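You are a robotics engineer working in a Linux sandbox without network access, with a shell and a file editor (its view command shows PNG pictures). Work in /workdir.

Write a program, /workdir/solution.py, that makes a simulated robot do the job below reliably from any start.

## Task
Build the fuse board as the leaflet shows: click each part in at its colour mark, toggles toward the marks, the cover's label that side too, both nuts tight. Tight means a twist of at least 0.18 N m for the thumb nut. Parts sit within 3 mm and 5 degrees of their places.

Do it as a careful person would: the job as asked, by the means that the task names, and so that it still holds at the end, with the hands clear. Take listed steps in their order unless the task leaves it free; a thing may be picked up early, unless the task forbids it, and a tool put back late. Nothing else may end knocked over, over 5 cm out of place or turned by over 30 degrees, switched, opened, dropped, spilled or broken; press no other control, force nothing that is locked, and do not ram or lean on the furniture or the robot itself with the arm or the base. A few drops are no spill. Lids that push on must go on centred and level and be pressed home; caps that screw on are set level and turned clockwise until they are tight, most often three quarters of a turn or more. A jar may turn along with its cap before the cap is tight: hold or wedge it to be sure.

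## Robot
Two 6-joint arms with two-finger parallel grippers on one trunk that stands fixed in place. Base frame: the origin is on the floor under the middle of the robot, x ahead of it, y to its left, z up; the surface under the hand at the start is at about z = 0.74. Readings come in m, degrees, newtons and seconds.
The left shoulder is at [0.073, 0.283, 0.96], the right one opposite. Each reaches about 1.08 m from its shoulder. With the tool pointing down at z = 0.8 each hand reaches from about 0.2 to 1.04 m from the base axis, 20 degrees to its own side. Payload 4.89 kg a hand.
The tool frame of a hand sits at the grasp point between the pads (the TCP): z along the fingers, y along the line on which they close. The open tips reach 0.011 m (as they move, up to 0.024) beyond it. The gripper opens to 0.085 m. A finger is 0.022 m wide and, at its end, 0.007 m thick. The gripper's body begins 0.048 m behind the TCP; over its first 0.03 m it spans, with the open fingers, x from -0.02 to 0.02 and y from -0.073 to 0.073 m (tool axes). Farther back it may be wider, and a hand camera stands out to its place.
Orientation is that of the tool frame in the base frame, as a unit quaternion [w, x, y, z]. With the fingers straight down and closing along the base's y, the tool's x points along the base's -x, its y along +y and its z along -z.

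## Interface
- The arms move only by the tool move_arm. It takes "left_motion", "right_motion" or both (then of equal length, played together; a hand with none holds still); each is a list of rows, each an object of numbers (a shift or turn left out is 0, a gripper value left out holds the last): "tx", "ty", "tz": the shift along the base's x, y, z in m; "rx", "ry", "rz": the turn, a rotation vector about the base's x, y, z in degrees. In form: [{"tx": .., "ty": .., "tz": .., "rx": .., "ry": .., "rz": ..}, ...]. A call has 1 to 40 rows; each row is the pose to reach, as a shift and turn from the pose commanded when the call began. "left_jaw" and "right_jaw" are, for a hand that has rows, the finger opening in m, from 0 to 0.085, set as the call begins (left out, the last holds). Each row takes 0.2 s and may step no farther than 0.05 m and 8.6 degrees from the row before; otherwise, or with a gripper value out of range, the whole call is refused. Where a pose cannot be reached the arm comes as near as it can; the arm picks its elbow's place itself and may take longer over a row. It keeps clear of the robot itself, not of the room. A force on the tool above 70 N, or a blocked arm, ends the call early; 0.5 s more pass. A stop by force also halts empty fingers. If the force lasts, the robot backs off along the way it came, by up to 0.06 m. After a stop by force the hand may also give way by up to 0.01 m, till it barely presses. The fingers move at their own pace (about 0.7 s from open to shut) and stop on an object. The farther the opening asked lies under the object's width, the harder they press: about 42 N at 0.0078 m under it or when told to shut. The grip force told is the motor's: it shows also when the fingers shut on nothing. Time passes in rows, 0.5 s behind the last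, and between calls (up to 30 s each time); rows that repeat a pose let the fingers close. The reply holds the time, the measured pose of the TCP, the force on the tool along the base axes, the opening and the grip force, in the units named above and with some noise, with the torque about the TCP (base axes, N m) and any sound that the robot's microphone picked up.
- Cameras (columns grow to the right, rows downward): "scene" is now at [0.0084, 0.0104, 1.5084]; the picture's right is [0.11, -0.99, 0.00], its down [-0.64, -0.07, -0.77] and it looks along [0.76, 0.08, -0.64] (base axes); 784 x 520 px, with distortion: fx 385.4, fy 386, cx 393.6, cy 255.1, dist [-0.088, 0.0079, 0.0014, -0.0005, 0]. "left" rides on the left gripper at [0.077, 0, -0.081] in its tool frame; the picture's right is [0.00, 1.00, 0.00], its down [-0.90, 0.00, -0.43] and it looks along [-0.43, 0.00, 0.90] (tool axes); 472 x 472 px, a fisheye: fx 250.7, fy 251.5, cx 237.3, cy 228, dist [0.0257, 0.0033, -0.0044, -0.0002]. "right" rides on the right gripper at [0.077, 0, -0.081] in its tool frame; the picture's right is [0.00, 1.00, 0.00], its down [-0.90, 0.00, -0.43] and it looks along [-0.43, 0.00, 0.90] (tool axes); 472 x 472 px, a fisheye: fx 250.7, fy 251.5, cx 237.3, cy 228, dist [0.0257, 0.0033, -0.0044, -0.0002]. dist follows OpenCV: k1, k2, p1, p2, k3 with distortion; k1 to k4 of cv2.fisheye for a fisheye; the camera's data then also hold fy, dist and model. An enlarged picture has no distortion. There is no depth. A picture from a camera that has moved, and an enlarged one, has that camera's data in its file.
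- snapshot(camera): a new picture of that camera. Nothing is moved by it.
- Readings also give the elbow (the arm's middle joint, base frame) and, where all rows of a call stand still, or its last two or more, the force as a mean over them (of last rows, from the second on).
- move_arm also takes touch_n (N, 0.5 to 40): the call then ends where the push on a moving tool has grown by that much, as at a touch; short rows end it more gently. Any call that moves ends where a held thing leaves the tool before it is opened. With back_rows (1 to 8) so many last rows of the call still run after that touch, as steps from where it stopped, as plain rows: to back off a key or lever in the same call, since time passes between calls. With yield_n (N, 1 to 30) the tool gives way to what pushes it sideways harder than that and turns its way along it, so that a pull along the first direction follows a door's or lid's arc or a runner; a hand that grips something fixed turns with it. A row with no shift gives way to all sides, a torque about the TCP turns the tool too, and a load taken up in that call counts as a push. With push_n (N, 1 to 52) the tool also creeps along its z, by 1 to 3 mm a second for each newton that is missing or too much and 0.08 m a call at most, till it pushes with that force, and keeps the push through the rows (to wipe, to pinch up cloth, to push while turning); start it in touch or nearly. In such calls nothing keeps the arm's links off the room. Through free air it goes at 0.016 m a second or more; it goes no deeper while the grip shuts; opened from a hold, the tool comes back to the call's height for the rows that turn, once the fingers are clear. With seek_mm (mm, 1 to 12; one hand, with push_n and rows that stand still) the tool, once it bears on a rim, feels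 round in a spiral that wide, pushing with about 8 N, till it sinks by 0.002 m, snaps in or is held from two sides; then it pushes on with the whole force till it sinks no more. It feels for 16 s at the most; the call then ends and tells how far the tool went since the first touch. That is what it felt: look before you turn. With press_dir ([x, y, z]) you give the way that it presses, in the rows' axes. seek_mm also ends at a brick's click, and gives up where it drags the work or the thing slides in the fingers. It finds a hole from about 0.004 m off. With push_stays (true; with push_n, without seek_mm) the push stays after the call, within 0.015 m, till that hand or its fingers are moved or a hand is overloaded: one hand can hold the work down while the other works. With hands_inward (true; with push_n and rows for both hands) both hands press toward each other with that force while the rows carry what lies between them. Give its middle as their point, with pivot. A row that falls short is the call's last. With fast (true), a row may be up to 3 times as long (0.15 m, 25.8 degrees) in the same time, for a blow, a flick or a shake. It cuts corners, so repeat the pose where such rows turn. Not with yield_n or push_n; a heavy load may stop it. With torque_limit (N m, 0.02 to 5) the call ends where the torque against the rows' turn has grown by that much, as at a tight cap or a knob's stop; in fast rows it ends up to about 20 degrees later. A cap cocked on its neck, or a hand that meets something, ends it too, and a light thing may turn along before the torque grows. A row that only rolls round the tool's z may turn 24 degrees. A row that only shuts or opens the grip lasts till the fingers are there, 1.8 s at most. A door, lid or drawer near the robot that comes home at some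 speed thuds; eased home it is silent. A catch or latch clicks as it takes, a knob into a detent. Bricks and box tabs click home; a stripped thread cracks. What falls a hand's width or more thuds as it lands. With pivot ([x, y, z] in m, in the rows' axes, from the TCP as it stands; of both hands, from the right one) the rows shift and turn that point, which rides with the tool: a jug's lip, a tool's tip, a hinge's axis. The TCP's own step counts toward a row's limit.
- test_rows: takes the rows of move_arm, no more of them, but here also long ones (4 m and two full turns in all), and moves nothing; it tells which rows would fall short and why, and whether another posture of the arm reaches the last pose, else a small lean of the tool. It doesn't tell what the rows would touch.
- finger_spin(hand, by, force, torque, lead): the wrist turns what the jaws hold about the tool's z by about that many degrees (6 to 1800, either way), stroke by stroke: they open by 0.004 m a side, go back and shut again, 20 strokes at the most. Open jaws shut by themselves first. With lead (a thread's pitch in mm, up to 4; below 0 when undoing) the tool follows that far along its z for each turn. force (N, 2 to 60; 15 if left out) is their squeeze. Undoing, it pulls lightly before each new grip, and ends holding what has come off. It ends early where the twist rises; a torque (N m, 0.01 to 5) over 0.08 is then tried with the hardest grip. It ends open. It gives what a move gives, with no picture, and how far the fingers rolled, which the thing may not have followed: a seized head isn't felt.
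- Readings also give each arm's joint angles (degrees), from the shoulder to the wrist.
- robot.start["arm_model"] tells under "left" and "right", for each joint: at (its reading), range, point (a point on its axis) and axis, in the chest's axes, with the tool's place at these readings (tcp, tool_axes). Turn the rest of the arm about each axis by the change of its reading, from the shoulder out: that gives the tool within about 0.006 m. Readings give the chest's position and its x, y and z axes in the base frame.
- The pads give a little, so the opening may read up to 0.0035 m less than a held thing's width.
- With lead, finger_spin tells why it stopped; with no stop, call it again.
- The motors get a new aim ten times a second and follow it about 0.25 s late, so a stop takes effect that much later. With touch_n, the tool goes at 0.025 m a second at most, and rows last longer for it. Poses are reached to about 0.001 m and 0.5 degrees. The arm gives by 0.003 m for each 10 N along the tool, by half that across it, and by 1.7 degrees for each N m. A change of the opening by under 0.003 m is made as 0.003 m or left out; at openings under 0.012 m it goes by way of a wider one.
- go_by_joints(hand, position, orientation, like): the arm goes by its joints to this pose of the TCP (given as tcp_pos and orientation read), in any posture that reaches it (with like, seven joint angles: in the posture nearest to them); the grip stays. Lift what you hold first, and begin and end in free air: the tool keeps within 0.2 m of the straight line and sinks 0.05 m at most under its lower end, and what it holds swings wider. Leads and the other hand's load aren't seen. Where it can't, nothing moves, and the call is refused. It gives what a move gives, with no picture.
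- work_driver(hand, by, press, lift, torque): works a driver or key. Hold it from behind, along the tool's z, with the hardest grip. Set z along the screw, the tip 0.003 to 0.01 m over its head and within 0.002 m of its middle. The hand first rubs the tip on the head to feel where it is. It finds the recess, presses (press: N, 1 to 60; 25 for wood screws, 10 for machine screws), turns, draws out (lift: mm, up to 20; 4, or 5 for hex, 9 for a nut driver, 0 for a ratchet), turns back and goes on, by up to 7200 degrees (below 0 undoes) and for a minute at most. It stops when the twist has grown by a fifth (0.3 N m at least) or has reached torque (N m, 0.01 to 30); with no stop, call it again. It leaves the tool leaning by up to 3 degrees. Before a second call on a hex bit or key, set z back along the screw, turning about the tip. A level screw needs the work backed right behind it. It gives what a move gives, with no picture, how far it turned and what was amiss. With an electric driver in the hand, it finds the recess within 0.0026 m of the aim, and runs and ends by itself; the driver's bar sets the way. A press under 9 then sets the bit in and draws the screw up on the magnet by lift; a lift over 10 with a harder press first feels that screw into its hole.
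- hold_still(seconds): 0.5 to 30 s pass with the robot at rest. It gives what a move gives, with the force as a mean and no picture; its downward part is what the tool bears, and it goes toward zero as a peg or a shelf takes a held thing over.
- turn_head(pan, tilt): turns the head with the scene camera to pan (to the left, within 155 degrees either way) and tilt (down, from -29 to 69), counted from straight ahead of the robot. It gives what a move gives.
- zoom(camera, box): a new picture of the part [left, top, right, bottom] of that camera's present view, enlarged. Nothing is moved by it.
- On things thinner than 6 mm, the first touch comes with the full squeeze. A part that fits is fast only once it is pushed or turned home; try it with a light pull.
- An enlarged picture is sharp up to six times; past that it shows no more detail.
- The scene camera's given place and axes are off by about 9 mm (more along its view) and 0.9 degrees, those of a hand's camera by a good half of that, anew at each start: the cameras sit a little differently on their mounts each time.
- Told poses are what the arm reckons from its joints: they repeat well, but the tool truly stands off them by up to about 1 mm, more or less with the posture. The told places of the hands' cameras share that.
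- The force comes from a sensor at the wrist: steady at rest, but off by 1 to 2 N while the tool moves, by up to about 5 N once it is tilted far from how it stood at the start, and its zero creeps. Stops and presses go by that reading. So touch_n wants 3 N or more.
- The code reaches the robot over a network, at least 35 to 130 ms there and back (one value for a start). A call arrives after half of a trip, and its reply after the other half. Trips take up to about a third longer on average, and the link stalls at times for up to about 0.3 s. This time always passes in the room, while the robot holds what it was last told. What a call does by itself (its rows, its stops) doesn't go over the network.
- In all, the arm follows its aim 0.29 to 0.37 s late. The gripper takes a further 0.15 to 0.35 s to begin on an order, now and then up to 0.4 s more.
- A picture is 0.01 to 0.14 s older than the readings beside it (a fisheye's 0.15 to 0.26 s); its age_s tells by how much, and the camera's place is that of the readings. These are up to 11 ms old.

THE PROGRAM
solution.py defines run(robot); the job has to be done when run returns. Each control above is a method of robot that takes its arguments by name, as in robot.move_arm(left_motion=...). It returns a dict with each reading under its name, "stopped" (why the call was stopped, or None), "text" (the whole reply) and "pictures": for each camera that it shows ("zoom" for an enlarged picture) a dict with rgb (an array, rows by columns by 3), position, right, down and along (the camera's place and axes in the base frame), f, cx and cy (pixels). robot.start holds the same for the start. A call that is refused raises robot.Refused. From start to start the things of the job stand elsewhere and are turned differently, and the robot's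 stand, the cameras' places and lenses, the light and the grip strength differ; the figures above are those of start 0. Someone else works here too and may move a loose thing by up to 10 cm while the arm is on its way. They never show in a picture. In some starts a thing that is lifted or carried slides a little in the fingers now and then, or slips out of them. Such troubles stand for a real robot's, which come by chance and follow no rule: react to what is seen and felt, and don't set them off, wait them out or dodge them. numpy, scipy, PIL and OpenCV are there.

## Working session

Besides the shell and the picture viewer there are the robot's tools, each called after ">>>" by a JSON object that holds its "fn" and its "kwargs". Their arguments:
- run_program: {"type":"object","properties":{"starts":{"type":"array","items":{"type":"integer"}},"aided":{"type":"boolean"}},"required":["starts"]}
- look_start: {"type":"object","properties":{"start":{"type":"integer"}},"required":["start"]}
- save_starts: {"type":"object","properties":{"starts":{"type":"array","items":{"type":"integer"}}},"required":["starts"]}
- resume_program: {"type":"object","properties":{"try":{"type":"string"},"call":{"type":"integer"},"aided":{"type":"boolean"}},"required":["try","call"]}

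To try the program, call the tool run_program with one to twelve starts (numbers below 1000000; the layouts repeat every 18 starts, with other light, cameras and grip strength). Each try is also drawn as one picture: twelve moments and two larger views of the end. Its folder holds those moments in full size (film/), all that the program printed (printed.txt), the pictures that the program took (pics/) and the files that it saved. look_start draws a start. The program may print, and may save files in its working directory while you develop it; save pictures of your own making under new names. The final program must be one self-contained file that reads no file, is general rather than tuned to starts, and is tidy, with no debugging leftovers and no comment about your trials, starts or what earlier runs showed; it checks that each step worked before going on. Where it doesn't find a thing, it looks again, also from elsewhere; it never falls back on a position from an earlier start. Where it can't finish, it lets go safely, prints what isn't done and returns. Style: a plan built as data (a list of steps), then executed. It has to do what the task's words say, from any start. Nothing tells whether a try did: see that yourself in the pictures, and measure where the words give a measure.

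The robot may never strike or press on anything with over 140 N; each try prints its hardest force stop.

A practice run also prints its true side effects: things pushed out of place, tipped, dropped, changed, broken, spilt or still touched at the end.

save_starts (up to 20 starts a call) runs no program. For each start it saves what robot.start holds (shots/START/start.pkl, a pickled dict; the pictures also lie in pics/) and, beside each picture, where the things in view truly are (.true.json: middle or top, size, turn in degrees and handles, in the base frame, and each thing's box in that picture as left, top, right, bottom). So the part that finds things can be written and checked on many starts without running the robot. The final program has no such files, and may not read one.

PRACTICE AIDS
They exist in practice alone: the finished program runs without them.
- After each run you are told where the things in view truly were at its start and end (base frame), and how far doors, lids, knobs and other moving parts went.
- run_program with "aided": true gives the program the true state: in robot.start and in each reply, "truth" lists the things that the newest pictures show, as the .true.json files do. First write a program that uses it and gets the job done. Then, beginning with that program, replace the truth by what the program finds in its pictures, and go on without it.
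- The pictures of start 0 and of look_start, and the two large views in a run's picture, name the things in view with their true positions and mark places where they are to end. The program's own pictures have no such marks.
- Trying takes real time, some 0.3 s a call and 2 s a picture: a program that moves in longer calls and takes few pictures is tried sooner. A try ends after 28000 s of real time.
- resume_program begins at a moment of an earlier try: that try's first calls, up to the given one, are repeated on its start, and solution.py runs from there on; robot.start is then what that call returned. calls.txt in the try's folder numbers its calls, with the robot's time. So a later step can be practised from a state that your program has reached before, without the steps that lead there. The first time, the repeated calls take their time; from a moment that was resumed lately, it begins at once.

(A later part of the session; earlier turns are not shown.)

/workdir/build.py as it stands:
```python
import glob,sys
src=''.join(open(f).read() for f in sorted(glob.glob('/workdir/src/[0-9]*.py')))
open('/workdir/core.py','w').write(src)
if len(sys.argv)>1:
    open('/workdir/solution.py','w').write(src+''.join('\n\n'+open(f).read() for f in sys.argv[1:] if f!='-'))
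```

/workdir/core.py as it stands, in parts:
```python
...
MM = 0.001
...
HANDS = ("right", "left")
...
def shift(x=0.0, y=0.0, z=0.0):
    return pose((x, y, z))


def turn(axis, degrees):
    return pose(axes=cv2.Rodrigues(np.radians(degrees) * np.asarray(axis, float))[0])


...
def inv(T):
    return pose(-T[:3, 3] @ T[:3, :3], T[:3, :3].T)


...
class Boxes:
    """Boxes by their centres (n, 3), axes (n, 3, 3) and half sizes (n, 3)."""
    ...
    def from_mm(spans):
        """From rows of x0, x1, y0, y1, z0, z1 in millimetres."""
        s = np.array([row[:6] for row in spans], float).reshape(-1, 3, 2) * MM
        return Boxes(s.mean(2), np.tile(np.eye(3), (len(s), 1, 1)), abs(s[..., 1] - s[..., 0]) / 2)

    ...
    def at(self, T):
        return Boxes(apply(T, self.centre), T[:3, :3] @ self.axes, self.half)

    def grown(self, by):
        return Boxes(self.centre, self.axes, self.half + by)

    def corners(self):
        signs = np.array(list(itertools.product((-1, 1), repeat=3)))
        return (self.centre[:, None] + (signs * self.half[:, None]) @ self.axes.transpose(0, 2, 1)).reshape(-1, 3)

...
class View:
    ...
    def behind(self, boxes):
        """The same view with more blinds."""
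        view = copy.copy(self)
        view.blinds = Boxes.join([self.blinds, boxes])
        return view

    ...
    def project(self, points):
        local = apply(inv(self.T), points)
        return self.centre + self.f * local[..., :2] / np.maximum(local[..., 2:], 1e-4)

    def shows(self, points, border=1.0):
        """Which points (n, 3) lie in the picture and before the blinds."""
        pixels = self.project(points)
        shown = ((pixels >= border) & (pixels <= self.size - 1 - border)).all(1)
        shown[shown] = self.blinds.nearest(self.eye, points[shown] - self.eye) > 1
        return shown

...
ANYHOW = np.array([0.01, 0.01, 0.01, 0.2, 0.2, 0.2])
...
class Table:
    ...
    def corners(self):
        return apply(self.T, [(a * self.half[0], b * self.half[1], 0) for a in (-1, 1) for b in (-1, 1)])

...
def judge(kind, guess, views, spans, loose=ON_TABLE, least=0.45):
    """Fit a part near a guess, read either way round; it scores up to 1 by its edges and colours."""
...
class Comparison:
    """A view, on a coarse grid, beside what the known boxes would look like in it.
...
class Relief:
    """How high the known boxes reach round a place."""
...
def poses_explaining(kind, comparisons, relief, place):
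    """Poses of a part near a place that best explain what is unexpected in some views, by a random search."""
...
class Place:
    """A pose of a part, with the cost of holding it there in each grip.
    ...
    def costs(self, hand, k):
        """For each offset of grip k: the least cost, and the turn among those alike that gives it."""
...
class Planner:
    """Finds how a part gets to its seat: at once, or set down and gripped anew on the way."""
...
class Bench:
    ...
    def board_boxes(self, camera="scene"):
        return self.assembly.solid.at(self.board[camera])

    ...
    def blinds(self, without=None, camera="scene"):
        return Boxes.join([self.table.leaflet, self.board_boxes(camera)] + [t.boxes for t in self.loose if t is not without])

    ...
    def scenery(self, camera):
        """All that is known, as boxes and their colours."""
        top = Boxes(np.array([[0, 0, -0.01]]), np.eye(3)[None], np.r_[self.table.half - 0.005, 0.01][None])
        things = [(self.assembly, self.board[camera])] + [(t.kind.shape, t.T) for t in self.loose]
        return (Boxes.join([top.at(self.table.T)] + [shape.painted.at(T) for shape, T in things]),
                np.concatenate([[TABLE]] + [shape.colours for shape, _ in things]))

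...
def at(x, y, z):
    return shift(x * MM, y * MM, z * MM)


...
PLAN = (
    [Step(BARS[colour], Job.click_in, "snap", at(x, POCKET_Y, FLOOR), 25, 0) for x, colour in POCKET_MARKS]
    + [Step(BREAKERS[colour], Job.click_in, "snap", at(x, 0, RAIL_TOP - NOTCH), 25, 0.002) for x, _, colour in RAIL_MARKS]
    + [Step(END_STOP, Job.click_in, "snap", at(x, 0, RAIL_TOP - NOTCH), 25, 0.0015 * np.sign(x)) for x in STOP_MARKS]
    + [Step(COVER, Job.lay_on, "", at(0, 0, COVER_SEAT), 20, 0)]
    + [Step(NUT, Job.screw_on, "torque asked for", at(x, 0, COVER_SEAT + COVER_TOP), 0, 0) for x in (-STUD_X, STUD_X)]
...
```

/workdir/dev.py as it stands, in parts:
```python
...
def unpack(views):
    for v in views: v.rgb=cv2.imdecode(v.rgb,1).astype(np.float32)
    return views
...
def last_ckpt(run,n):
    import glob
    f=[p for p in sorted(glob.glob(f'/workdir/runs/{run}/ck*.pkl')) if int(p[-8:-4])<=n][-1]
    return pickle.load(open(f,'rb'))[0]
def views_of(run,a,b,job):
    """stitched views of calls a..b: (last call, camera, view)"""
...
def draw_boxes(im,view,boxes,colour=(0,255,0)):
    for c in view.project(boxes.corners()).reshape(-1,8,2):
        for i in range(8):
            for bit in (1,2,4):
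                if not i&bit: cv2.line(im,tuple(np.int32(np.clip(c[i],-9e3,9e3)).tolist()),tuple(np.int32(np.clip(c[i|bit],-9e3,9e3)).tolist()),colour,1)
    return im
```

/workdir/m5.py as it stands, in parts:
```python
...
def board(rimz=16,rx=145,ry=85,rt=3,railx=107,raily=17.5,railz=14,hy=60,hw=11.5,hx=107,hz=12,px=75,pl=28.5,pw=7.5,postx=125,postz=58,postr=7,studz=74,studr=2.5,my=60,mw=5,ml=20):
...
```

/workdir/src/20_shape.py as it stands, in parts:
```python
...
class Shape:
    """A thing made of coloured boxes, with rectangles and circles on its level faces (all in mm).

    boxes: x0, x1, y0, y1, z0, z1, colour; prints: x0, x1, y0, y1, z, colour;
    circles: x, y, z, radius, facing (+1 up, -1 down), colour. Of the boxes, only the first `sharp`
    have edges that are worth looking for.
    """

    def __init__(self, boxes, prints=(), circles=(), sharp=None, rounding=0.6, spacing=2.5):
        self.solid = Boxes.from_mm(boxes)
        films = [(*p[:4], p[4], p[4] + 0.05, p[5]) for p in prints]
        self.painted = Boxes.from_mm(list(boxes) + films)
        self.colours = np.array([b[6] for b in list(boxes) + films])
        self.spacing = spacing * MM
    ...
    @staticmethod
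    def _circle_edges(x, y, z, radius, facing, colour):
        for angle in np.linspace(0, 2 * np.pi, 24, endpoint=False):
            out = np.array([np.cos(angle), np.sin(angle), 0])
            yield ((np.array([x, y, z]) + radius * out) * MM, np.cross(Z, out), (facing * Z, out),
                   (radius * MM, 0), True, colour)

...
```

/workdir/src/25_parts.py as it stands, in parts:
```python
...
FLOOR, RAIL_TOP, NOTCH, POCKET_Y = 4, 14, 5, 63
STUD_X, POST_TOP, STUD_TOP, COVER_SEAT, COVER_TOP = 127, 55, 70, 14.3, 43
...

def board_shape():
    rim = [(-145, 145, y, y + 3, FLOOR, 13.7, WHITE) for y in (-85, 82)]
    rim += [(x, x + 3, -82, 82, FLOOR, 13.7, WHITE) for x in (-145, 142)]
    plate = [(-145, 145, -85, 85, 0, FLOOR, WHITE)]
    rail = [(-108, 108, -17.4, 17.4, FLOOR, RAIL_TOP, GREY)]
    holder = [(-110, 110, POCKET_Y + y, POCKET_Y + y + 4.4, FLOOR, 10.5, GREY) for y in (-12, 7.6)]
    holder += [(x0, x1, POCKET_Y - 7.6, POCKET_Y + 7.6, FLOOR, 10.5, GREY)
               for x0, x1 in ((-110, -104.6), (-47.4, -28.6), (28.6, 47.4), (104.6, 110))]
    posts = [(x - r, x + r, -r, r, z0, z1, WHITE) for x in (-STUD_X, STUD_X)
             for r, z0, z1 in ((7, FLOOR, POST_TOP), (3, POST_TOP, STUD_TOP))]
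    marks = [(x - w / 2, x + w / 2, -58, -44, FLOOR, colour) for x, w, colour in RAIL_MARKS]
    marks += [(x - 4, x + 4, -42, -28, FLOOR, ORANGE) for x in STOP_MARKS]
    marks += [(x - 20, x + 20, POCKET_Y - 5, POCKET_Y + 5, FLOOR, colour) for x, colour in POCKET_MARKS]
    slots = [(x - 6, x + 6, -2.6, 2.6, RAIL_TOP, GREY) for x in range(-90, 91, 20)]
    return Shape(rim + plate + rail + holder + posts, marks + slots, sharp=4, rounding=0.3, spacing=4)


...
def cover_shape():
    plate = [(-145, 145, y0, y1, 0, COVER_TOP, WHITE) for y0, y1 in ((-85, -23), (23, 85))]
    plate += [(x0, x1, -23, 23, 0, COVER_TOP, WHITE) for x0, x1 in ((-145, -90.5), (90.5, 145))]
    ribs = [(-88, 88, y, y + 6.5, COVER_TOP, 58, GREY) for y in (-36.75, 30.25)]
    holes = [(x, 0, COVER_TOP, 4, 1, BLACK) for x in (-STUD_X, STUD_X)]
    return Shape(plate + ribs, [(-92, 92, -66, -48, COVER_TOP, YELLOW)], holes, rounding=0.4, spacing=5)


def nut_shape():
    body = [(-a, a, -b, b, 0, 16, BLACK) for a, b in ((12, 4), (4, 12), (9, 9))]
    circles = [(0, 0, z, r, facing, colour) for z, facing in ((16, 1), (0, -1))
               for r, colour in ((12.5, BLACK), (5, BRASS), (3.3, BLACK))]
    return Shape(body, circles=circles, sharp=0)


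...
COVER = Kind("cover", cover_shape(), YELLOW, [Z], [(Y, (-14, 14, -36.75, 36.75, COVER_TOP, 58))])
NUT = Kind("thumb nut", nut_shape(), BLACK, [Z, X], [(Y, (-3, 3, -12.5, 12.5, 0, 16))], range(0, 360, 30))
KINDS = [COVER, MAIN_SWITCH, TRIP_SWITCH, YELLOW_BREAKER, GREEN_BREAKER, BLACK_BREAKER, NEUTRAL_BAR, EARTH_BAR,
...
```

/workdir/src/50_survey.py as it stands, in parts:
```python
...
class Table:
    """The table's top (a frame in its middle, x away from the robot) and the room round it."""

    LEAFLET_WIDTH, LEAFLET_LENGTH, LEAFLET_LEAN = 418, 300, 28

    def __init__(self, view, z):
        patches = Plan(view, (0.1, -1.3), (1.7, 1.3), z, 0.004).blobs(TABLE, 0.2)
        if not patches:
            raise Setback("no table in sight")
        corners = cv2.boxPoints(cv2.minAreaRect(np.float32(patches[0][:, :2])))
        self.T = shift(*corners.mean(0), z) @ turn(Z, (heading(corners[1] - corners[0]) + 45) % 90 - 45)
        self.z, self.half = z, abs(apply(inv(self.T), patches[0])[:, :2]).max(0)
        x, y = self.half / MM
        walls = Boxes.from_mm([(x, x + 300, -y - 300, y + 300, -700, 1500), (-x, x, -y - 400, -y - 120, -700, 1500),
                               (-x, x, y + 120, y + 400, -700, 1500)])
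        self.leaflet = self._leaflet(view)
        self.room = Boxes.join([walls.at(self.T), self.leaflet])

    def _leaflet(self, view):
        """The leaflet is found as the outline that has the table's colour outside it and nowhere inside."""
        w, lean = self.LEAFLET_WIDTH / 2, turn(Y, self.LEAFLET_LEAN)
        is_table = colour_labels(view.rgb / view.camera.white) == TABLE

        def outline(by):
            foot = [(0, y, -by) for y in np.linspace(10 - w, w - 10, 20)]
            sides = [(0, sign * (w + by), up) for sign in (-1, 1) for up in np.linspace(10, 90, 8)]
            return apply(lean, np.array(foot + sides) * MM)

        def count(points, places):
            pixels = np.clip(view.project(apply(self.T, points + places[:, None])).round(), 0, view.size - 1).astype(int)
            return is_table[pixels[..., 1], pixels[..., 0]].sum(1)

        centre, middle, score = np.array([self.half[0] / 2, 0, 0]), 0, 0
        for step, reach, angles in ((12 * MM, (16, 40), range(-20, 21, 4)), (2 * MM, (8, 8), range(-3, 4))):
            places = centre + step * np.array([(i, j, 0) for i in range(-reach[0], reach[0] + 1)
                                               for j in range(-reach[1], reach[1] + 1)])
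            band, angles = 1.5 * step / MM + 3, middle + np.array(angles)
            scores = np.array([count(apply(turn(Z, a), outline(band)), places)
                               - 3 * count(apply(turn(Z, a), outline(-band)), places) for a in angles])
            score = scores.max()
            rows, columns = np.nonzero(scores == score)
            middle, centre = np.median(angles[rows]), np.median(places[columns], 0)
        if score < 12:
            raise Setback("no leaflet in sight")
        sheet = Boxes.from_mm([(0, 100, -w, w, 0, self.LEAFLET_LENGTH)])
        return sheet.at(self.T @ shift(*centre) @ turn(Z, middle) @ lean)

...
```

```bash
cd /workdir && cat dev.py sol_batch.py sum.sh sec.sh; ls runs
```

```text
"""development helpers: logging wrapper, checkpoints"""
import sys; sys.path.insert(0,'/workdir')
import resource, core, pickle, time, numpy as np, cv2, os
from core import *
np.set_printoptions(suppress=True,linewidth=200,precision=4)
class Logged:
    def __init__(s,robot): s.r=robot; s.start=robot.start; s.Refused=robot.Refused; s.n=0; s.truth={}; s.t0=time.time(); s.verbose=True; s.note(robot.start)
    def note(s,r):
        s.last_truth=r.get('truth') or getattr(s,'last_truth',[])
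        for t in r.get('truth') or []: s.truth[t['name'],tuple(t['centre'])]=t
    def __getattr__(s,name):
        f=getattr(s.r,name)
        def g(**a):
            s.n+=1
            r=f(**a); s.note(r)
            if name in('zoom','snapshot') and r.get('heard'): print('  heard',r['heard'])
            if name not in('zoom','snapshot') and s.verbose:
                h='left' if 'left_motion' in a or a.get('hand')=='left' else 'right'
                rows=a.get(h+'_motion',[]); o={k:(round(float(v),4) if isinstance(v,float) else v) for k,v in a.items() if 'motion' not in k}
                extra={k:v for k,v in r.items() if not k.startswith(('left_','right_','chest','head','pictures','text','stopped','truth','left joints','right joints')) and k!='t'}
                print(f"  #{s.n} t{r['t']:.1f} r{time.time()-s.t0:.0f} {name} {h} n{len(rows)} {o} p{np.array(r[h+'_tcp_pos'])} F{np.array(r[h+'_ft_force'])} M{np.array(r[h+'_moment'])} o{r[h+'_opening']} {r['stopped'] or ''} {extra or ''}")
            return r
        return g
def dpose(A,B):
    D=inv(A)@B; return np.round(np.r_[D[:3,3]*1e3,np.degrees(rotvec(D))],2)
def overlay(view,shape,T,span=.001,im=None):
    if im is None: im=view.rgb[...,::-1].astype(np.uint8).copy()
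    m=match_edges(shape,T,view,span)
    for p in view.project(apply(T,shape.edges.point[m.sought])): cv2.circle(im,tuple(np.round(p).astype(int)),1,(255,0,255),-1)
    for p in m.pixel: cv2.circle(im,tuple(np.round(p).astype(int)),1,(0,255,255),-1)
    return im
def save(obj,rig,name):
    r=rig.robot; rig.robot=None; pickle.dump(obj,open(name,'wb')); rig.robot=r
def _kind(name): return next(k for k in KINDS if k.name==name)
Kind.__reduce__=lambda s:(_kind,(s.name,))
def versus(things,truth):
    o=[]
    for th in things:
        c=[t for t in truth if th.kind.name in t['name']]
        if c:
            t=min(c,key=lambda t:np.linalg.norm(th.middle-t['centre'])); o.append(f"{th.kind.name[:7]} {np.round((th.middle-t['centre'])*1e3).astype(int)}{np.round(th.T[2,:3]).astype(int)}")
    return '; '.join(o)

def shrink(v):
    v=copy.copy(v); v.rgb=v.rgb.astype(np.float16); return v
def grow(v):
    v.rgb=v.rgb.astype(np.float32); return v
def hush(): print(('.'*0+' '*150+'\n')*20)

def describe(c):
    t0,t1=c.source@c.grip,c.target@c.grip
    L=lambda t:np.degrees(np.arccos(np.clip(-t[2,2],-1,1)))
    return f"{c.hand} cost{c.cost:.1f} w{c.width*1e3:.0f} lean {L(t0):.0f}->{L(t1):.0f} tcp{np.round(c.grip[:3,3]*1e3,1)} from {c.source[:2,3].round(3)} to {c.target[:2,3].round(3)} up{c.target[2,:3].round().astype(int)}{' F' if c.final else ''}"
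LOG=dict(robot=None,pics=True)
def spy():
    """log every fit with overlay"""
    of=core.fit
    def f(shape,guess,views,spans,loose,axes=None):
        r=of(shape,guess,views,spans,loose,axes)
        who=sys._getframe(1).f_code.co_name
        if who=='judge': who=sys._getframe(2).f_code.co_name
        if who not in('find_askew','find_moved','<lambda>','<listcomp>','sightings_at','find_board','calibrate','calibrate_hand','<genexpr>','<module>'):
            n=LOG['robot'].n
            print(f"   fit {who} #{n} d{dpose(guess,r.T)} sup{r.support:.2f} n{r.count} col{np.round(colour_match(shape,r.T,views[0])[:2],2)} f{views[0].f:.0f}")
            name=f'f{n:04}_{who}'
            while os.path.exists(name+'.jpg'): name+='_'
            cv2.imwrite(name+'.jpg',overlay(views[0],shape,r.T))
        return r
    core.fit=f
    oc=Job.choose
    def ch(s,step):
        t=time.process_time(); th,c=oc(s,step); print(f'PLAN {step.kind.name} {time.process_time()-t:.1f}s',describe(c)); return th,c
    Job.choose=ch
def begin(robot,ckpt=None):
    robot=Logged(robot); LOG['robot']=robot; spy()
    if ckpt:
        job,extra=pickle.load(open(ckpt,'rb')); job.rig.robot=robot; job.rig.state.update(robot.start); robot.n=extra['n']
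        job.bench.mishaps=[]; job.rig.signs=''; job.carry=None
        for t in job.bench.loose: t.askew=getattr(t,'askew',False)
        return robot,job,extra
    return robot,Job(robot,PLAN),{}
def ckpt(job,name=None,**extra):
    n=job.rig.robot.n; job.rig.state.pop('pictures',None); save((job,dict(extra,n=n)),job.rig,f'ck{n:04}.pkl'); print('CKPT',n,name or '','rss',resource.getrusage(0).ru_maxrss//1024)

def pack(views):
    o=[]
    for v in views:
        v=copy.copy(v); v.rgb=cv2.imencode('.png',v.rgb.round().astype(np.uint8))[1]; o.append(v)
    return o
def unpack(views):
    for v in views: v.rgb=cv2.imdecode(v.rgb,1).astype(np.float32)
    return views
def crop_overlay(view,shape,T,size=300):
    im=overlay(view,shape,T); p=view.project(shape.hull.grown(.02).at(T).corners()); c=(p.min(0)+p.max(0))/2; r=np.ptp(p,axis=0).max()/2
    return cv2.warpAffine(im,np.array([[1,0,r-c[0]],[0,1,r-c[1]]])*size/2/r,(size,size),flags=cv2.INTER_AREA)
def spy_hunts():
    op,oa,ob=core.poses_explaining,Bench.find_askew,Bench.find_board_again
    last={}
    def pe(kind,comps,relief,place):
        t=time.process_time(); r=op(kind,comps,relief,place); last.update(views=[c.view for c in comps],guesses=r,t=time.process_time()-t); return r
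    def fa(s,kind,place):
        n0=len(s.loose); before=list(s.loose); oa(s,kind,place); robot=LOG['robot']; n=robot.n
        b=copy.copy(s); b.rig=None; b.loose=before
        pickle.dump((b,kind,place,pack(last['views']),robot.last_truth),open(f'h{n:04}.pkl','wb'))
        ok=len(s.loose)>n0
        print(f"HUNT #{n} {kind.name} at {place.round(3)} views{len(last['views'])} guesses{len(last['guesses'])} {last['t']:.1f}s", 'FOUND '+versus(s.loose[-1:],robot.last_truth)+str(s.loose[-1].T[2,:3].round(2)) if ok else 'none')
        T=s.loose[-1].T if ok else (last['guesses'] or [pose(place)])[0]
        if last['views']: cv2.imwrite(f'h{n:04}.jpg',np.hstack([crop_overlay(v,kind.shape,T) for v in last['views']]))
    def fb(s):
        robot=LOG['robot']; T=s.board['scene']; ob(s)
        if s.board['scene'] is not T: print('BOARD MOVED',dpose(T,s.board['scene']))
    os_=Bench.survey
    def sv(s):
        robot=LOG['robot']; v=robot.verbose; robot.verbose=False; n=robot.n
        try: os_(s)
        finally: robot.verbose=v
        print(f' survey #{n}-{robot.n} missing',[k.name for k in s.missing()],'askew',[t.kind.name for t in s.loose if t.askew])
    core.poses_explaining=pe; Bench.find_askew=fa; Bench.find_board_again=fb; Bench.survey=sv
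def inject(job,chance,seed):
    rng=np.random.default_rng(seed); ob=Job.bring; done=set()
    def bring(s,step,seat,gap):
        key=id(step)
        if key not in done:
            done.add(key)
            if rng.random()<chance:
                hand=s.load.hand; B=s.bench.board[hand]; a=rng.uniform(0,2*np.pi); r=rng.uniform(0,.12); d=r*np.array([np.cos(a),np.sin(a),0])
                goal=s.bench.over(hand,s.tool_for(B@seat),s.load_boxes())
                s.bench.travel(hand,shift(*d)@goal,s.load_boxes())
                s.rig.follow(hand,[shift(*d*.7)@goal],step=.01,rest=3,**{hand+'_jaw':min(s.load.opening+.012,WIDEST)})
                s.load=None; s.carry=None
                raise Setback(f'INJECTED drop at {apply(inv(B),apply(B@seat,[0,0,0])+d)[:2].round(3)}')
        return ob(s,step,seat,gap)
    Job.bring=bring
def full(robot,ck=None,drops=0,skip=False):
    import traceback
    robot,job,extra=begin(robot,ck); spy_hunts()
    if drops: inject(job,drops,int(abs(robot.start['left_tcp_pos'][0]*1e5+robot.start['pictures']['scene']['f']*1e3)))
    try:
        if not ck:
            robot.verbose=False; job.prepare(); robot.verbose=True
            print('SURVEY',[k.name for k in job.bench.missing()],versus(job.bench.loose,list(robot.truth.values()))); ckpt(job,'learnt',i=0)
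        for i,step in list(enumerate(PLAN))[extra.get('i',0):]:
            print('STEP',i,step.kind.name)
            try: job.perform(step)
            except GiveUp as e:
                if not skip: raise
                print('GIVEUP',e); job.empty_hands(step); job.bench.wanted.remove(step.kind)
                L=[t for t in job.bench.loose if t.kind is step.kind]
                if len(L)>job.bench.wanted.count(step.kind): job.bench.wanted.append(step.kind)
            ckpt(job,f'done {i}',i=i+1)
        job.finish(step)
        print('ALLDONE')
    except Exception: print('EXC',traceback.format_exc())
    hush()
def last_ckpt(run,n):
    import glob
    f=[p for p in sorted(glob.glob(f'/workdir/runs/{run}/ck*.pkl')) if int(p[-8:-4])<=n][-1]
    return pickle.load(open(f,'rb'))[0]
def views_of(run,a,b,job):
    """stitched views of calls a..b: (last call, camera, view)"""
    import json,mosaic
    P=mosaic.pics_of(run); groups=[]
    for n in range(a,b+1):
        if n in P and 'zoom' in P[n]:
            d=json.load(open(P[n][:-3]+'json')); d['rgb']=cv2.imread(P[n])[...,::-1]
            if groups and groups[-1][-1][0]==n-1 and np.allclose(groups[-1][-1][1]['position'],d['position'],atol=1e-3): groups[-1].append((n,d))
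            else: groups.append([(n,d)])
    import re
    hands={int(m[1]):m[2] for m in re.finditer(r'  #(\d+) t\S+ r\d+ move_arm (\w+)',open(f'/workdir/runs/{run}/printed.txt').read())}
    out=[]
    for g in groups:
        d=g[0][1]; cam='scene' if d['position'][2]>1.4 else hands.get(g[0][0]-1) or HANDS[bool(apply(inv(job.bench.table.T),d['position'])[1]>0)]
        blinds=Boxes.join([]) if cam=='scene' else gripper_boxes(.085).at(told_camera_pose(d)@inv(job.rig.perch[cam]))
        out.append((g[-1][0],cam,View(stitch([d for _,d in g]),job.rig.cameras[cam],blinds)))
    return out
PALETTE=np.array([(120,90,60),(255,255,255),(0,0,0),(0,0,255),(0,140,255),(0,255,255),(0,200,0),(255,0,0),(150,150,150),(255,0,255),(0,180,200)],np.uint8)
def draw_boxes(im,view,boxes,colour=(0,255,0)):
    for c in view.project(boxes.corners()).reshape(-1,8,2):
        for i in range(8):
            for bit in (1,2,4):
                if not i&bit: cv2.line(im,tuple(np.int32(np.clip(c[i],-9e3,9e3)).tolist()),tuple(np.int32(np.clip(c[i|bit],-9e3,9e3)).tolist()),colour,1)
    return im
import sys; sys.path.insert(0,'/workdir')
import dev, core
core.ATTEMPTS=5
def run(robot): dev.full(robot,drops=.45,skip=True)
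#!/bin/bash
# sum.sh RUN [width] [lines] [pattern to drop]
for d in runs/$1*; do echo "== $d: $(grep -c '^STEP' $d/printed.txt) steps"; awk '/^STEP/{s=$2;next} !/^  #|^   fit|^ *$|^CKPT|^PLAN|^SURVEY|^  File|^    |^HUNT.*none$/{print s": "$0}' $d/printed.txt | grep -v "${4:-zzzz}" | sed -E "s/^([0-9]+): (neutral bar|earth bar|[a-z]+ breaker|[a-z]+ switch|end stop|cover|thumb nut): /\1: /; s/the (left|right) hand did not arrive \(stopped in row [0-9]+ \((left|right) hand\)://; s/the force on the tool changed.*/TOUCH/; s/the held thing left.*/SLIP/; s/INJECTED drop at/DROP/; s/ at \[[^]]*\] views[0-9] guesses/ g/; s/ [0-9.]+s FOUND [a-z ]+/ /; s/ missing \[\]//; s/ askew \[\]//; s/survey #([0-9]+)-([0-9]+)/sv \1-\2/; s/'//g; s/ +/ /g" | cut -c1-${2:-150} | awk '{k=$1; $1=""; if(k!=p){printf "%s%s",(NR>1?"\n":""),k; p=k} else printf " |"; printf "%s",$0} END{print ""}' | head -${3:-24}; done
#!/bin/bash
# sec.sh run step [n] : the log of a step, compact
awk -v a="STEP $2 " 'index($0,a)==1{p=1;print;next} /^STEP/{p=0} p' runs/$1/printed.txt | sed -E "s/ r[0-9]+ move_arm//; s/\{\} //; s/ +/ /g; s/\[ /[/g; s/ \]/]/g; s/, 'press_dir': \[0, 0, -1\]//; s/\{'stops so far.*//; s/stopped in row ([0-9]+) \((left|right) hand\): the force on the tool changed.*/TOUCH@\1/; s/ M\[[^]]*\]//; s/'//g" | cut -c1-170 | ${3:-cat}
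002_start0
003_start0
004_start0
005_start0
006_start10
006_start17
006_start3
006_start5
007_start0
007_start10
008_start0
008_start10
008_start13
008_start17
008_start5
008_start8
009_start0
010_start0
011_start0
012_start0
012_start1
012_start2
012_start4
013_start2
013_start4
013_start6
013_start7
013_start9
014_start9
015_start20
015_start22
015_start24
015_start29
015_start33
015_start34
```

```bash
cd /workdir && cp -r src src_015 && cat > t9.py <<'EOF'
from dev import *
import sys
for f in ('015_start29/h1449','015_start33/h1168'):
    b,kind,place,views,truth=pickle.load(open(f'runs/{f}.pkl','rb')); views=unpack(views)
    job=last_ckpt(f.split('/')[0],int(f[-4:])); b.rig=job.rig; b.mishaps=[]
    hand=HANDS[bool(place[1]>0)]
    reach=min(2*kind.shape.radius+.02,.2)
    relief=Relief(b.scenery(hand)[0],place,reach+.06)
    guesses=poses_explaining(kind,[Comparison(v,*b.scenery(hand),2) for v in views],relief,place)
    vs=[v.behind(b.blinds(camera=hand)) for v in views]
    score,thing=max([judge(kind,g,vs,(5,3,2,1.2),ANYHOW,.35) for g in guesses],key=lambda s:s.score)
    thing.askew=True; b.loose.append(thing)
    print(f,score); print((inv(b.board[hand])@thing.T).round(3))
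    b2=copy.copy(b); b2.rig=None
    pickle.dump((b2,thing.T),open(f'v/case_{f[4:11]}.pkl','wb'))
    for room,marg in ((.011,1.5),(.011,.5),(.006,1.5),(.006,.5),(.004,0),(.004,-1)):
        core.JAW_ROOM=room
        P=Planner(b,PLAN[11],thing); P.board=b.board_boxes().grown(marg*MM)
        pl=Place(P,thing.T)
        ok=[(k,np.isfinite(pl.costs('right',k)[0]).sum()+np.isfinite(pl.costs('left',k)[0]).sum()) for k in np.nonzero(pl.usable.any(1))[0]]
        print(room,marg,[(round(P.grips[k].width*1e3),int(pl.lean[k].min()),n) for k,n in ok if n][:14])
EOF
python3 build.py && python3 t9.py
```

```text
015_start29/h1449 0.8797254854505414
[[ 1.    -0.007  0.008 -0.103]
 [ 0.005  0.978  0.211  0.012]
 [-0.009 -0.211  0.978  0.009]
 [ 0.     0.     0.     1.   ]]
0.011 1.5 []
0.011 0.5 [(50, 18, np.int64(2)), (50, 18, np.int64(2)), (50, 15, np.int64(6)), (50, 15, np.int64(6)), (50, 12, np.int64(12)), (50, 12, np.int64(12)), (50, 12, np.int64(16)), (50, 12, np.int64(16)), (50, 12, np.int64(12)), (50, 12, np.int64(12)), (50, 15, np.int64(6)), (50, 15, np.int64(6)), (50, 18, np.int64(2)), (50, 18, np.int64(2))]
0.006 1.5 []
0.006 0.5 [(50, 18, np.int64(2)), (50, 18, np.int64(2)), (50, 15, np.int64(6)), (50, 15, np.int64(6)), (50, 15, np.int64(6)), (50, 15, np.int64(6)), (50, 18, np.int64(2)), (50, 18, np.int64(2))]
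0.004 0 [(50, 18, np.int64(4)), (50, 18, np.int64(4)), (50, 15, np.int64(36)), (50, 15, np.int64(36)), (50, 12, np.int64(78)), (50, 12, np.int64(78)), (50, 12, np.int64(88)), (50, 12, np.int64(88)), (50, 12, np.int64(78)), (50, 12, np.int64(78)), (50, 15, np.int64(36)), (50, 15, np.int64(36)), (50, 18, np.int64(4)), (50, 18, np.int64(4))]
0.004 -1 [(50, 22, np.int64(2)), (50, 22, np.int64(2)), (50, 18, np.int64(26)), (50, 18, np.int64(26)), (50, 15, np.int64(96)), (50, 15, np.int64(96)), (50, 12, np.int64(238)), (50, 12, np.int64(238)), (50, 12, np.int64(342)), (50, 12, np.int64(342)), (50, 12, np.int64(238)), (50, 12, np.int64(238)), (50, 15, np.int64(96)), (50, 15, np.int64(96))]
015_start33/h1168 0.8950114578002277
[[ 0.123  0.912 -0.391 -0.112]
 [-0.734  0.349  0.583 -0.025]
 [ 0.668  0.215  0.712  0.012]
 [ 0.     0.     0.     1.   ]]
0.011 1.5 []
0.011 0.5 []
0.006 1.5 []
0.006 0.5 []
0.004 0 []
0.004 -1 [(50, 18, np.int64(2)), (50, 18, np.int64(2)), (50, 21, np.int64(2)), (50, 21, np.int64(2)), (50, 26, np.int64(4)), (50, 26, np.int64(4)), (50, 30, np.int64(17)), (50, 30, np.int64(6)), (50, 35, np.int64(9)), (50, 35, np.int64(6)), (50, 39, np.int64(5)), (50, 39, np.int64(5)), (50, 44, np.int64(4)), (50, 44, np.int64(4))]
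```

```bash
cd /workdir && ./sum.sh 015_start22 150 30; grep -n "leaflet" runs/015_start22/printed.txt | head -3; python3 - <<'EOF'
from dev import *
import json,glob
for s in (4,):
    for f in sorted(glob.glob(f'shots/{s}/pics/*scene*.true.json')):
        d=json.load(open(f)); print([t for t in (d if isinstance(d,list) else d['things']) if 'leaf' in t['name']])
job=last_ckpt('015_start22',400)
L=job.bench.table.leaflet; print(L.corners().round(3))
EOF
```

```text
== runs/015_start22: 16 steps
: HUNT #130 main switch g2 [-1 0 0][1 0 0][ 1. -0. 0.] | sv 79-130
0: SLIP | HUNT #197 main switch g2 [-1 0 0][1 0 0][ 1. -0. 0.] | sv 146-197 | DROP [-0.073 0.016] | HUNT #277 main switch g2 [-1 0 0][1 0 0][ 1. -0.01 0.01] | HUNT #287 neutral bar g1 [ 0 1 -1][0 0 1][ 0. -0.01 1. ] | sv 226-287 askew [neutral bar] | SLIP | HUNT #354 main switch g2 [-1 0 0][1 0 0][ 1. -0. 0.01] | sv 303-354
1: SLIP | HUNT #470 main switch g2 [-1 0 0][1 0 0][ 1. -0. 0.] | sv 419-470 | SLIP | HUNT #550 main switch g2 [-1 0 -1][1 0 0][ 1. -0. 0.] | HUNT #598 neutral bar g1 [ 0 1 -1][0 0 1][0. 0.01 1. ] | sv 499-598 askew [neutral bar]
2: DROP [0.066 0.009] | HUNT #714 main switch g1 [-1 0 0][1 0 0][ 1. -0. 0.] | sv 663-714 | SLIP | HUNT #780 main switch g1 [-1 0 -1][1 0 0][ 1. -0. 0.01] | HUNT #790 earth bar g2 [ 0 1 -1][ 0 -1 0][-0.3 -0.95 -0.06] | sv 729-790 askew [earth bar]
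3: SLIP | sv 853-1043 missing [main switch] | none in sight that can be gripped | sv 1049-1239 missing [main switch] | none in sight that can be gripped | sv 1245-1435 missing [main switch] | none in sight that can be gripped | sv 1441-1631 missing [main switch] | none in sight that can be gripped | GIVEUP the main switch could not be fitted
6: no free way for the right hand | BOARD MOVED [ 0.38 -2.33 -0. 0.01 0.01 -0.47] | sv 1764-1800
10: DROP [ 0.047 -0.018] | BOARD MOVED [ 0.09 -2.05 -0. 0.06 -0.1 -0.41] | HUNT #2040 green breaker g2 [ 0 1 -2][ 0 1 -1][-0.03 0.69 -0.73] | sv 1966-2040 askew [green breaker] | the board is not where it was | sv 2095-2131
13: DROP [ 0.044 -0.044] | HUNT #2321 cover g2 [ 0 1 -1][0 0 1][-0. 0.33 0.94] | sv 2257-2321 askew [cover]
15: ALLDONE
[]
[[ 1.028 -0.107  0.739]
 [ 1.169 -0.107  1.004]
 [ 1.027  0.311  0.739]
 [ 1.168  0.311  1.004]
 [ 1.116 -0.107  0.692]
 [ 1.257 -0.107  0.957]
 [ 1.116  0.311  0.692]
 [ 1.256  0.311  0.957]]
```

```bash
cd /workdir && python3 - <<'EOF'
from dev import *
import json,glob
print(glob.glob('shots/4/pics/*'))
d=json.load(open(glob.glob('shots/4/pics/*scene*.true.json')[0])); print(type(d), (d if isinstance(d,list) else list(d))[:2] , [t['name'] for t in d] if isinstance(d,list) else '')
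job=last_ckpt('015_start22',800)
b=job.bench
V=views_of('015_start22',853,1043,job)
print([(n,c) for n,c,v in V])
p=np.array([1.0,0.0,.75])
hk=pickle.load(open('runs/015_start22/h0130.pkl','rb')); p=hk[2]; print(p)
ims=[]
for n,c,v in V:
    if v.shows(p[None],30)[0]:
        im=draw_boxes(v.rgb[...,::-1].astype(np.uint8).copy(),v,b.table.leaflet)
        q=v.project(p); r=0.09*v.f/np.linalg.norm(p-v.eye)
        ims.append(cv2.putText(cv2.warpAffine(im,np.array([[1,0,r-q[0]],[0,1,r-q[1]]])*150/r,(300,300)),f'{n}{c}',(2,14),0,.5,(0,255,255)))
ims=ims[:8]+[np.zeros((300,300,3),np.uint8)]*(8-len(ims))
cv2.imwrite('v/a.jpg',np.vstack([np.hstack(ims[:4]),np.hstack(ims[4:8])]))
EOF
```

```text
['shots/4/pics/000_scene.png', 'shots/4/pics/000_left.json', 'shots/4/pics/000_left.png', 'shots/4/pics/000_scene.json', 'shots/4/pics/000_scene.true.json', 'shots/4/pics/000_right.true.json', 'shots/4/pics/000_right.png', 'shots/4/pics/000_left.true.json', 'shots/4/pics/000_right.json']
<class 'dict'> ['time_s', 'things'] 
[(853, 'scene'), (860, 'right'), (867, 'right'), (875, 'left'), (882, 'left'), (889, 'scene'), (896, 'right'), (903, 'right'), (910, 'right'), (918, 'left'), (925, 'left'), (932, 'scene'), (935, 'right'), (939, 'right'), (943, 'right'), (947, 'right'), (951, 'right'), (955, 'right'), (959, 'left'), (963, 'left'), (967, 'left'), (971, 'left'), (975, 'left'), (979, 'left'), (986, 'scene'), (989, 'right'), (992, 'right'), (996, 'right'), (1000, 'right'), (1004, 'right'), (1008, 'right'), (1012, 'right'), (1016, 'left'), (1020, 'left'), (1024, 'left'), (1028, 'left'), (1032, 'left'), (1036, 'left'), (1043, 'scene')]
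[ 1.0045 -0.0283  0.7511]
```

View /workdir/v/a.jpg

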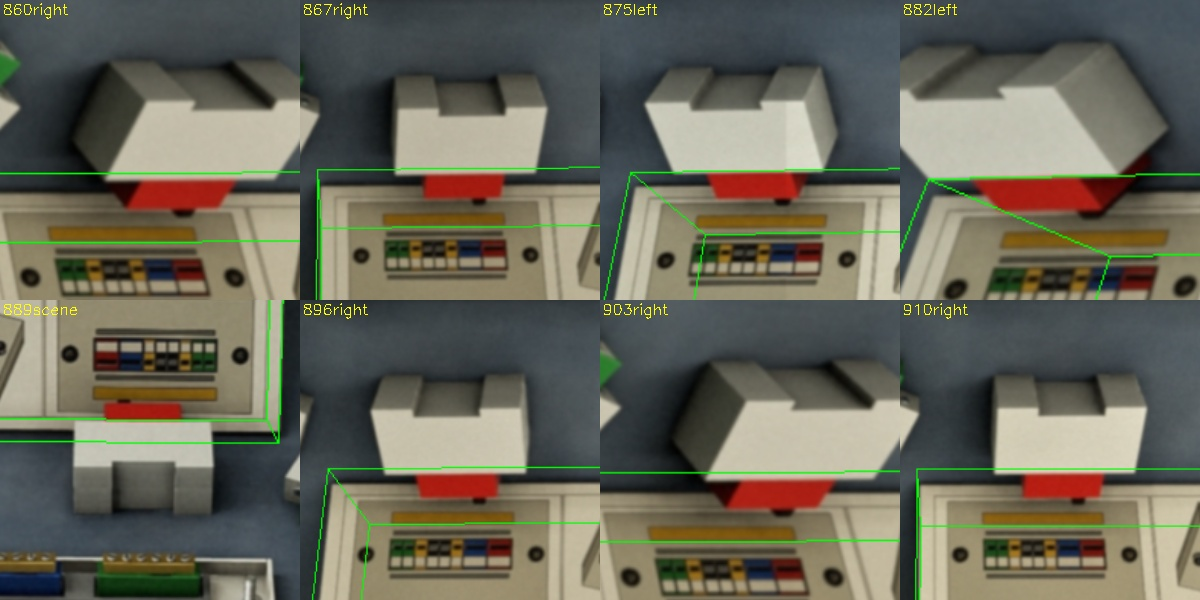

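```bash
cd /workdir && python3 - <<'EOF'
from dev import *
rows=[]
for f in ('015_start20/h1351','015_start29/h2681'):
    b,kind,place,views,truth=pickle.load(open(f'runs/{f}.pkl','rb')); views=unpack(views)
    T=[t for t in truth if 'nut' in t['name']]; t=min(T,key=lambda t:np.linalg.norm(place-t['centre'])); print(t, b.table.z)
    p=np.array(t['centre']); ims=[]
    for v in views:
        q=v.project(p); r=0.022*v.f/np.linalg.norm(p-v.eye)
        im=cv2.warpAffine(v.rgb[...,::-1],np.array([[1,0,r-q[0]],[0,1,r-q[1]]])*150/r,(300,300),flags=cv2.INTER_CUBIC)
        ims.append((np.clip(im/255,0,1)**.7*255).astype(np.uint8))
    rows.append(np.hstack(ims+[np.zeros((300,300,3),np.uint8)]*(4-len(ims))))
cv2.imwrite('v/a.jpg',np.vstack(rows))
EOF
```

```text
{'name': 'thumb nut', 'centre': [0.846, -0.032, 0.811], 'size': [0.026, 0.026, 0.016], 'yaw': -89.0, 'tilt': 90, 'foot_top_z': [0.793, 0.829]} 0.739039227416904
{'name': 'thumb nut', 'centre': [0.395, -0.016, 0.753], 'size': [0.026, 0.026, 0.016], 'yaw': 111.0, 'tilt': 90, 'foot_top_z': [0.737, 0.769]} 0.7401164116665839
```

View /workdir/v/a.jpg

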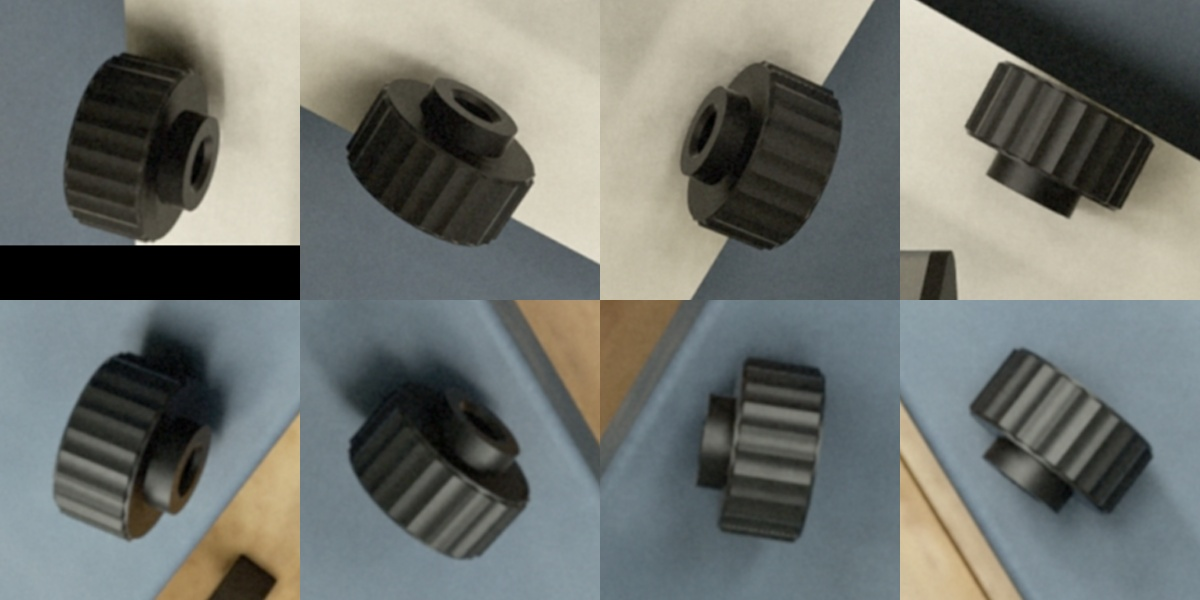

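```bash
cd /workdir && python3 - <<'EOF'
import re
def sub(f,a,b,n=1):
    s=open(f).read(); assert s.count(a)>=1,(f,a); open(f,'w').write(s.replace(a,b) if n==0 else s.replace(a,b,n))
f='src/20_shape.py'
sub(f,'''    circles: x, y, z, radius, facing (+1 up, -1 down), colour. Of the boxes, only the first `sharp`
    have edges that are worth looking for.''','''    circles: x, y, z, radius, facing (+1 up, -1 down), height of the round side (0 for a print), colour.
    Of the boxes, only the first `sharp` have edges that are worth looking for.''')
sub(f,'''    def _circle_edges(x, y, z, radius, facing, colour):''','''    def _circle_edges(x, y, z, radius, facing, side, colour):''')
sub(f,'''                   (radius * MM, 0), True, colour)''','''                   (radius * MM, side * MM), side == 0, colour)''')
f='src/25_parts.py'
sub(f,'''def board_shape():''','''def cylinder(x, radius, z0, z1, colour):
    return [(x - a * radius, x + a * radius, -b * radius, b * radius, z0, z1, colour)
            for a, b in ((0.96, 0.36), (0.36, 0.96), (0.73, 0.73))]


def board_shape():''')
sub(f,'''    posts = [(x - r, x + r, -r, r, z0, z1, WHITE) for x in (-STUD_X, STUD_X)
             for r, z0, z1 in ((7, FLOOR, POST_TOP), (3, POST_TOP, STUD_TOP))]''','''    posts = [box for x in (-STUD_X, STUD_X)
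             for box in cylinder(x, 7.3, FLOOR, POST_TOP, WHITE) + [(x - 3, x + 3, -3, 3, POST_TOP, STUD_TOP, WHITE)]]''')
sub(f,"(x, 0, COVER_TOP, 4, 1, BLACK)","(x, 0, COVER_TOP, 4, 1, 0, BLACK)")
sub(f,'''    body = [(-a, a, -b, b, 0, 16, BLACK) for a, b in ((12, 4), (4, 12), (9, 9))]
    circles = [(0, 0, z, r, facing, colour) for z, facing in ((16, 1), (0, -1))
               for r, colour in ((12.5, BLACK), (5, BRASS), (3.3, BLACK))]
    return Shape(body, circles=circles, sharp=0)''','''    rims = [(0, 0, 16, 12.7, 1, 11, BLACK), (0, 0, 5, 12.7, -1, 11, BLACK), (0, 0, 0, 6.8, -1, 5, BLACK)]
    ring = [(0, 0, 16, 5, 1, 0, BRASS), (0, 0, 16, 3.3, 1, 0, BLACK)]
    return Shape(cylinder(0, 13, 5, 16, BLACK) + cylinder(0, 7, 0, 5, BLACK), circles=rims + ring, sharp=0, rounding=0.3)''')
sub(f,"[Z, X], [(Y, (-3, 3, -12.5, 12.5, 0, 16))]","[Z, X, -Z], [(Y, (-4, 4, -12.5, 12.5, 5, 16))]")
f='src/50_survey.py'
sub(f,'''        self.leaflet = self._leaflet(view)
''','''        sheet, w = self._leaflet(view), self.LEAFLET_WIDTH / 2
        self.leaflet, self.backdrop = (Boxes.from_mm([(6, 100, -w, w, low, self.LEAFLET_LENGTH)]).at(sheet) for low in (0, 45))
''')
sub(f,'''    """The table's top (a frame in its middle, x away from the robot) and the room round it."""
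''','''    """The table's top (a frame in its middle, x away from the robot) and the room round it.

    `backdrop` is so much of the leaflet as can be left out of a picture without losing a part at its foot.
    """
''')
sub(f,'''        sheet = Boxes.from_mm([(0, 100, -w, w, 0, self.LEAFLET_LENGTH)])
        return sheet.at(self.T @ shift(*centre) @ turn(Z, middle) @ lean)''','''        return self.T @ shift(*centre) @ turn(Z, middle) @ lean''')
sub(f,'''"""The leaflet is found as the outline''','''"""The leaflet's frame, found by the outline''')
EOF
python3 build.py; ./sum.sh 015_start24 170 30 | cut -c1-900; grep -n SURVEY runs/015*/printed.txt | cut -c1-60
```

```text
== runs/015_start24: 16 steps
: sv 79-115
1: DROP [0.004 0.079] | BOARD MOVED [-0.36 -2.89 -0.01 0.14 0.11 -0.1 ] | HUNT #229 neutral bar g4 [-2 -2 -1][ 0 -1 0][-0.32 -0.94 -0.09] | sv 178-229 askew [neutral bar] | SLIP | sv 257-293 | the neutral bar is not where it was | sv 303-339 | the fingers did not close on it | sv 353-389 | the neutral bar is not where it was | GIVEUP the neutral bar could not be fitted
2: SLIP | sv 419-455
6: SLIP | BOARD MOVED [ 0.17 -1.7 -0. 0.14 0.04 -0.21] | sv 617-653
9: SLIP | BOARD MOVED [ 0.01 -2.13 -0. 0.09 -0.05 -0.17] | sv 809-845 | SLIP | sv 860-896 | SLIP | sv 924-960
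12: DROP [0.084 0.03 ] | BOARD MOVED [ 0.06 -2.64 -0. 0.06 0.08 -0.51] | sv 1101-1137 | the board is not where it was | sv 1188-1224
14: DROP [-0.169 -0.089] | BOARD MOVED [-0.23 -2.91 0. -0.01 0.07 -0.42] | HUNT #1357 thumb nut g8 [-1 -2 -1][0 0 1][-0. -0.02 1. ] | sv 1296-1357 | the board is not where it was | BOARD MOVED [-0.12 -0.51 -0. 0. 0. 0.05] | sv 1380-1416 | the board is not where it was | BOARD MOVED [ 0.13 0.53 0. -0. -0. -0.04] | sv 1441-1477 | the board is not where it was | BOARD MOVED [-0.13 -0.47 -0. -0. -0. 0.03] | sv 1500-1536 | the board is not where it was | GIVEUP the thumb nut could not be fitted
15: the board is not where it was | BOARD MOVED [ 0.08 0.71 0. 0. -0. -0.02] | sv 1576-1772 | the board is not where it was | BOARD MOVED [-0.1 -0.6 -0. 0. 0. 0.04] | sv 1795-1831 | the board is not where it was | BOARD MOVED [ 0.12 0.53 0. -0. -0. -0.05] | HUNT #1917 thumb nut g8 [0 0 0][0 0 1][ 0.01 -0.02 1. ] | sv 1856-2025 | the board is not where it was | BOARD MOVED [-0.03 -0.53 -0. -0. 0. 0.05] | sv 2045-2081 | the board is not where it was | GIVEUP the thumb nut could not be fitted | ALLDONE
runs/015_start20/printed.txt:2:SURVEY [] main sw [ 2  0 -1][
runs/015_start22/printed.txt:3:SURVEY [] trip sw [-1  1 -1][
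runs/015_start24/printed.txt:2:SURVEY [] main sw [ 1  0 -1][
runs/015_start29/printed.txt:2:SURVEY [] yellow  [1 1 0][1 0
runs/015_start33/printed.txt:2:SURVEY [] trip sw [ 0  0 -1][
runs/015_start34/printed.txt:2:SURVEY [] main sw [ 2  0 -1][
```

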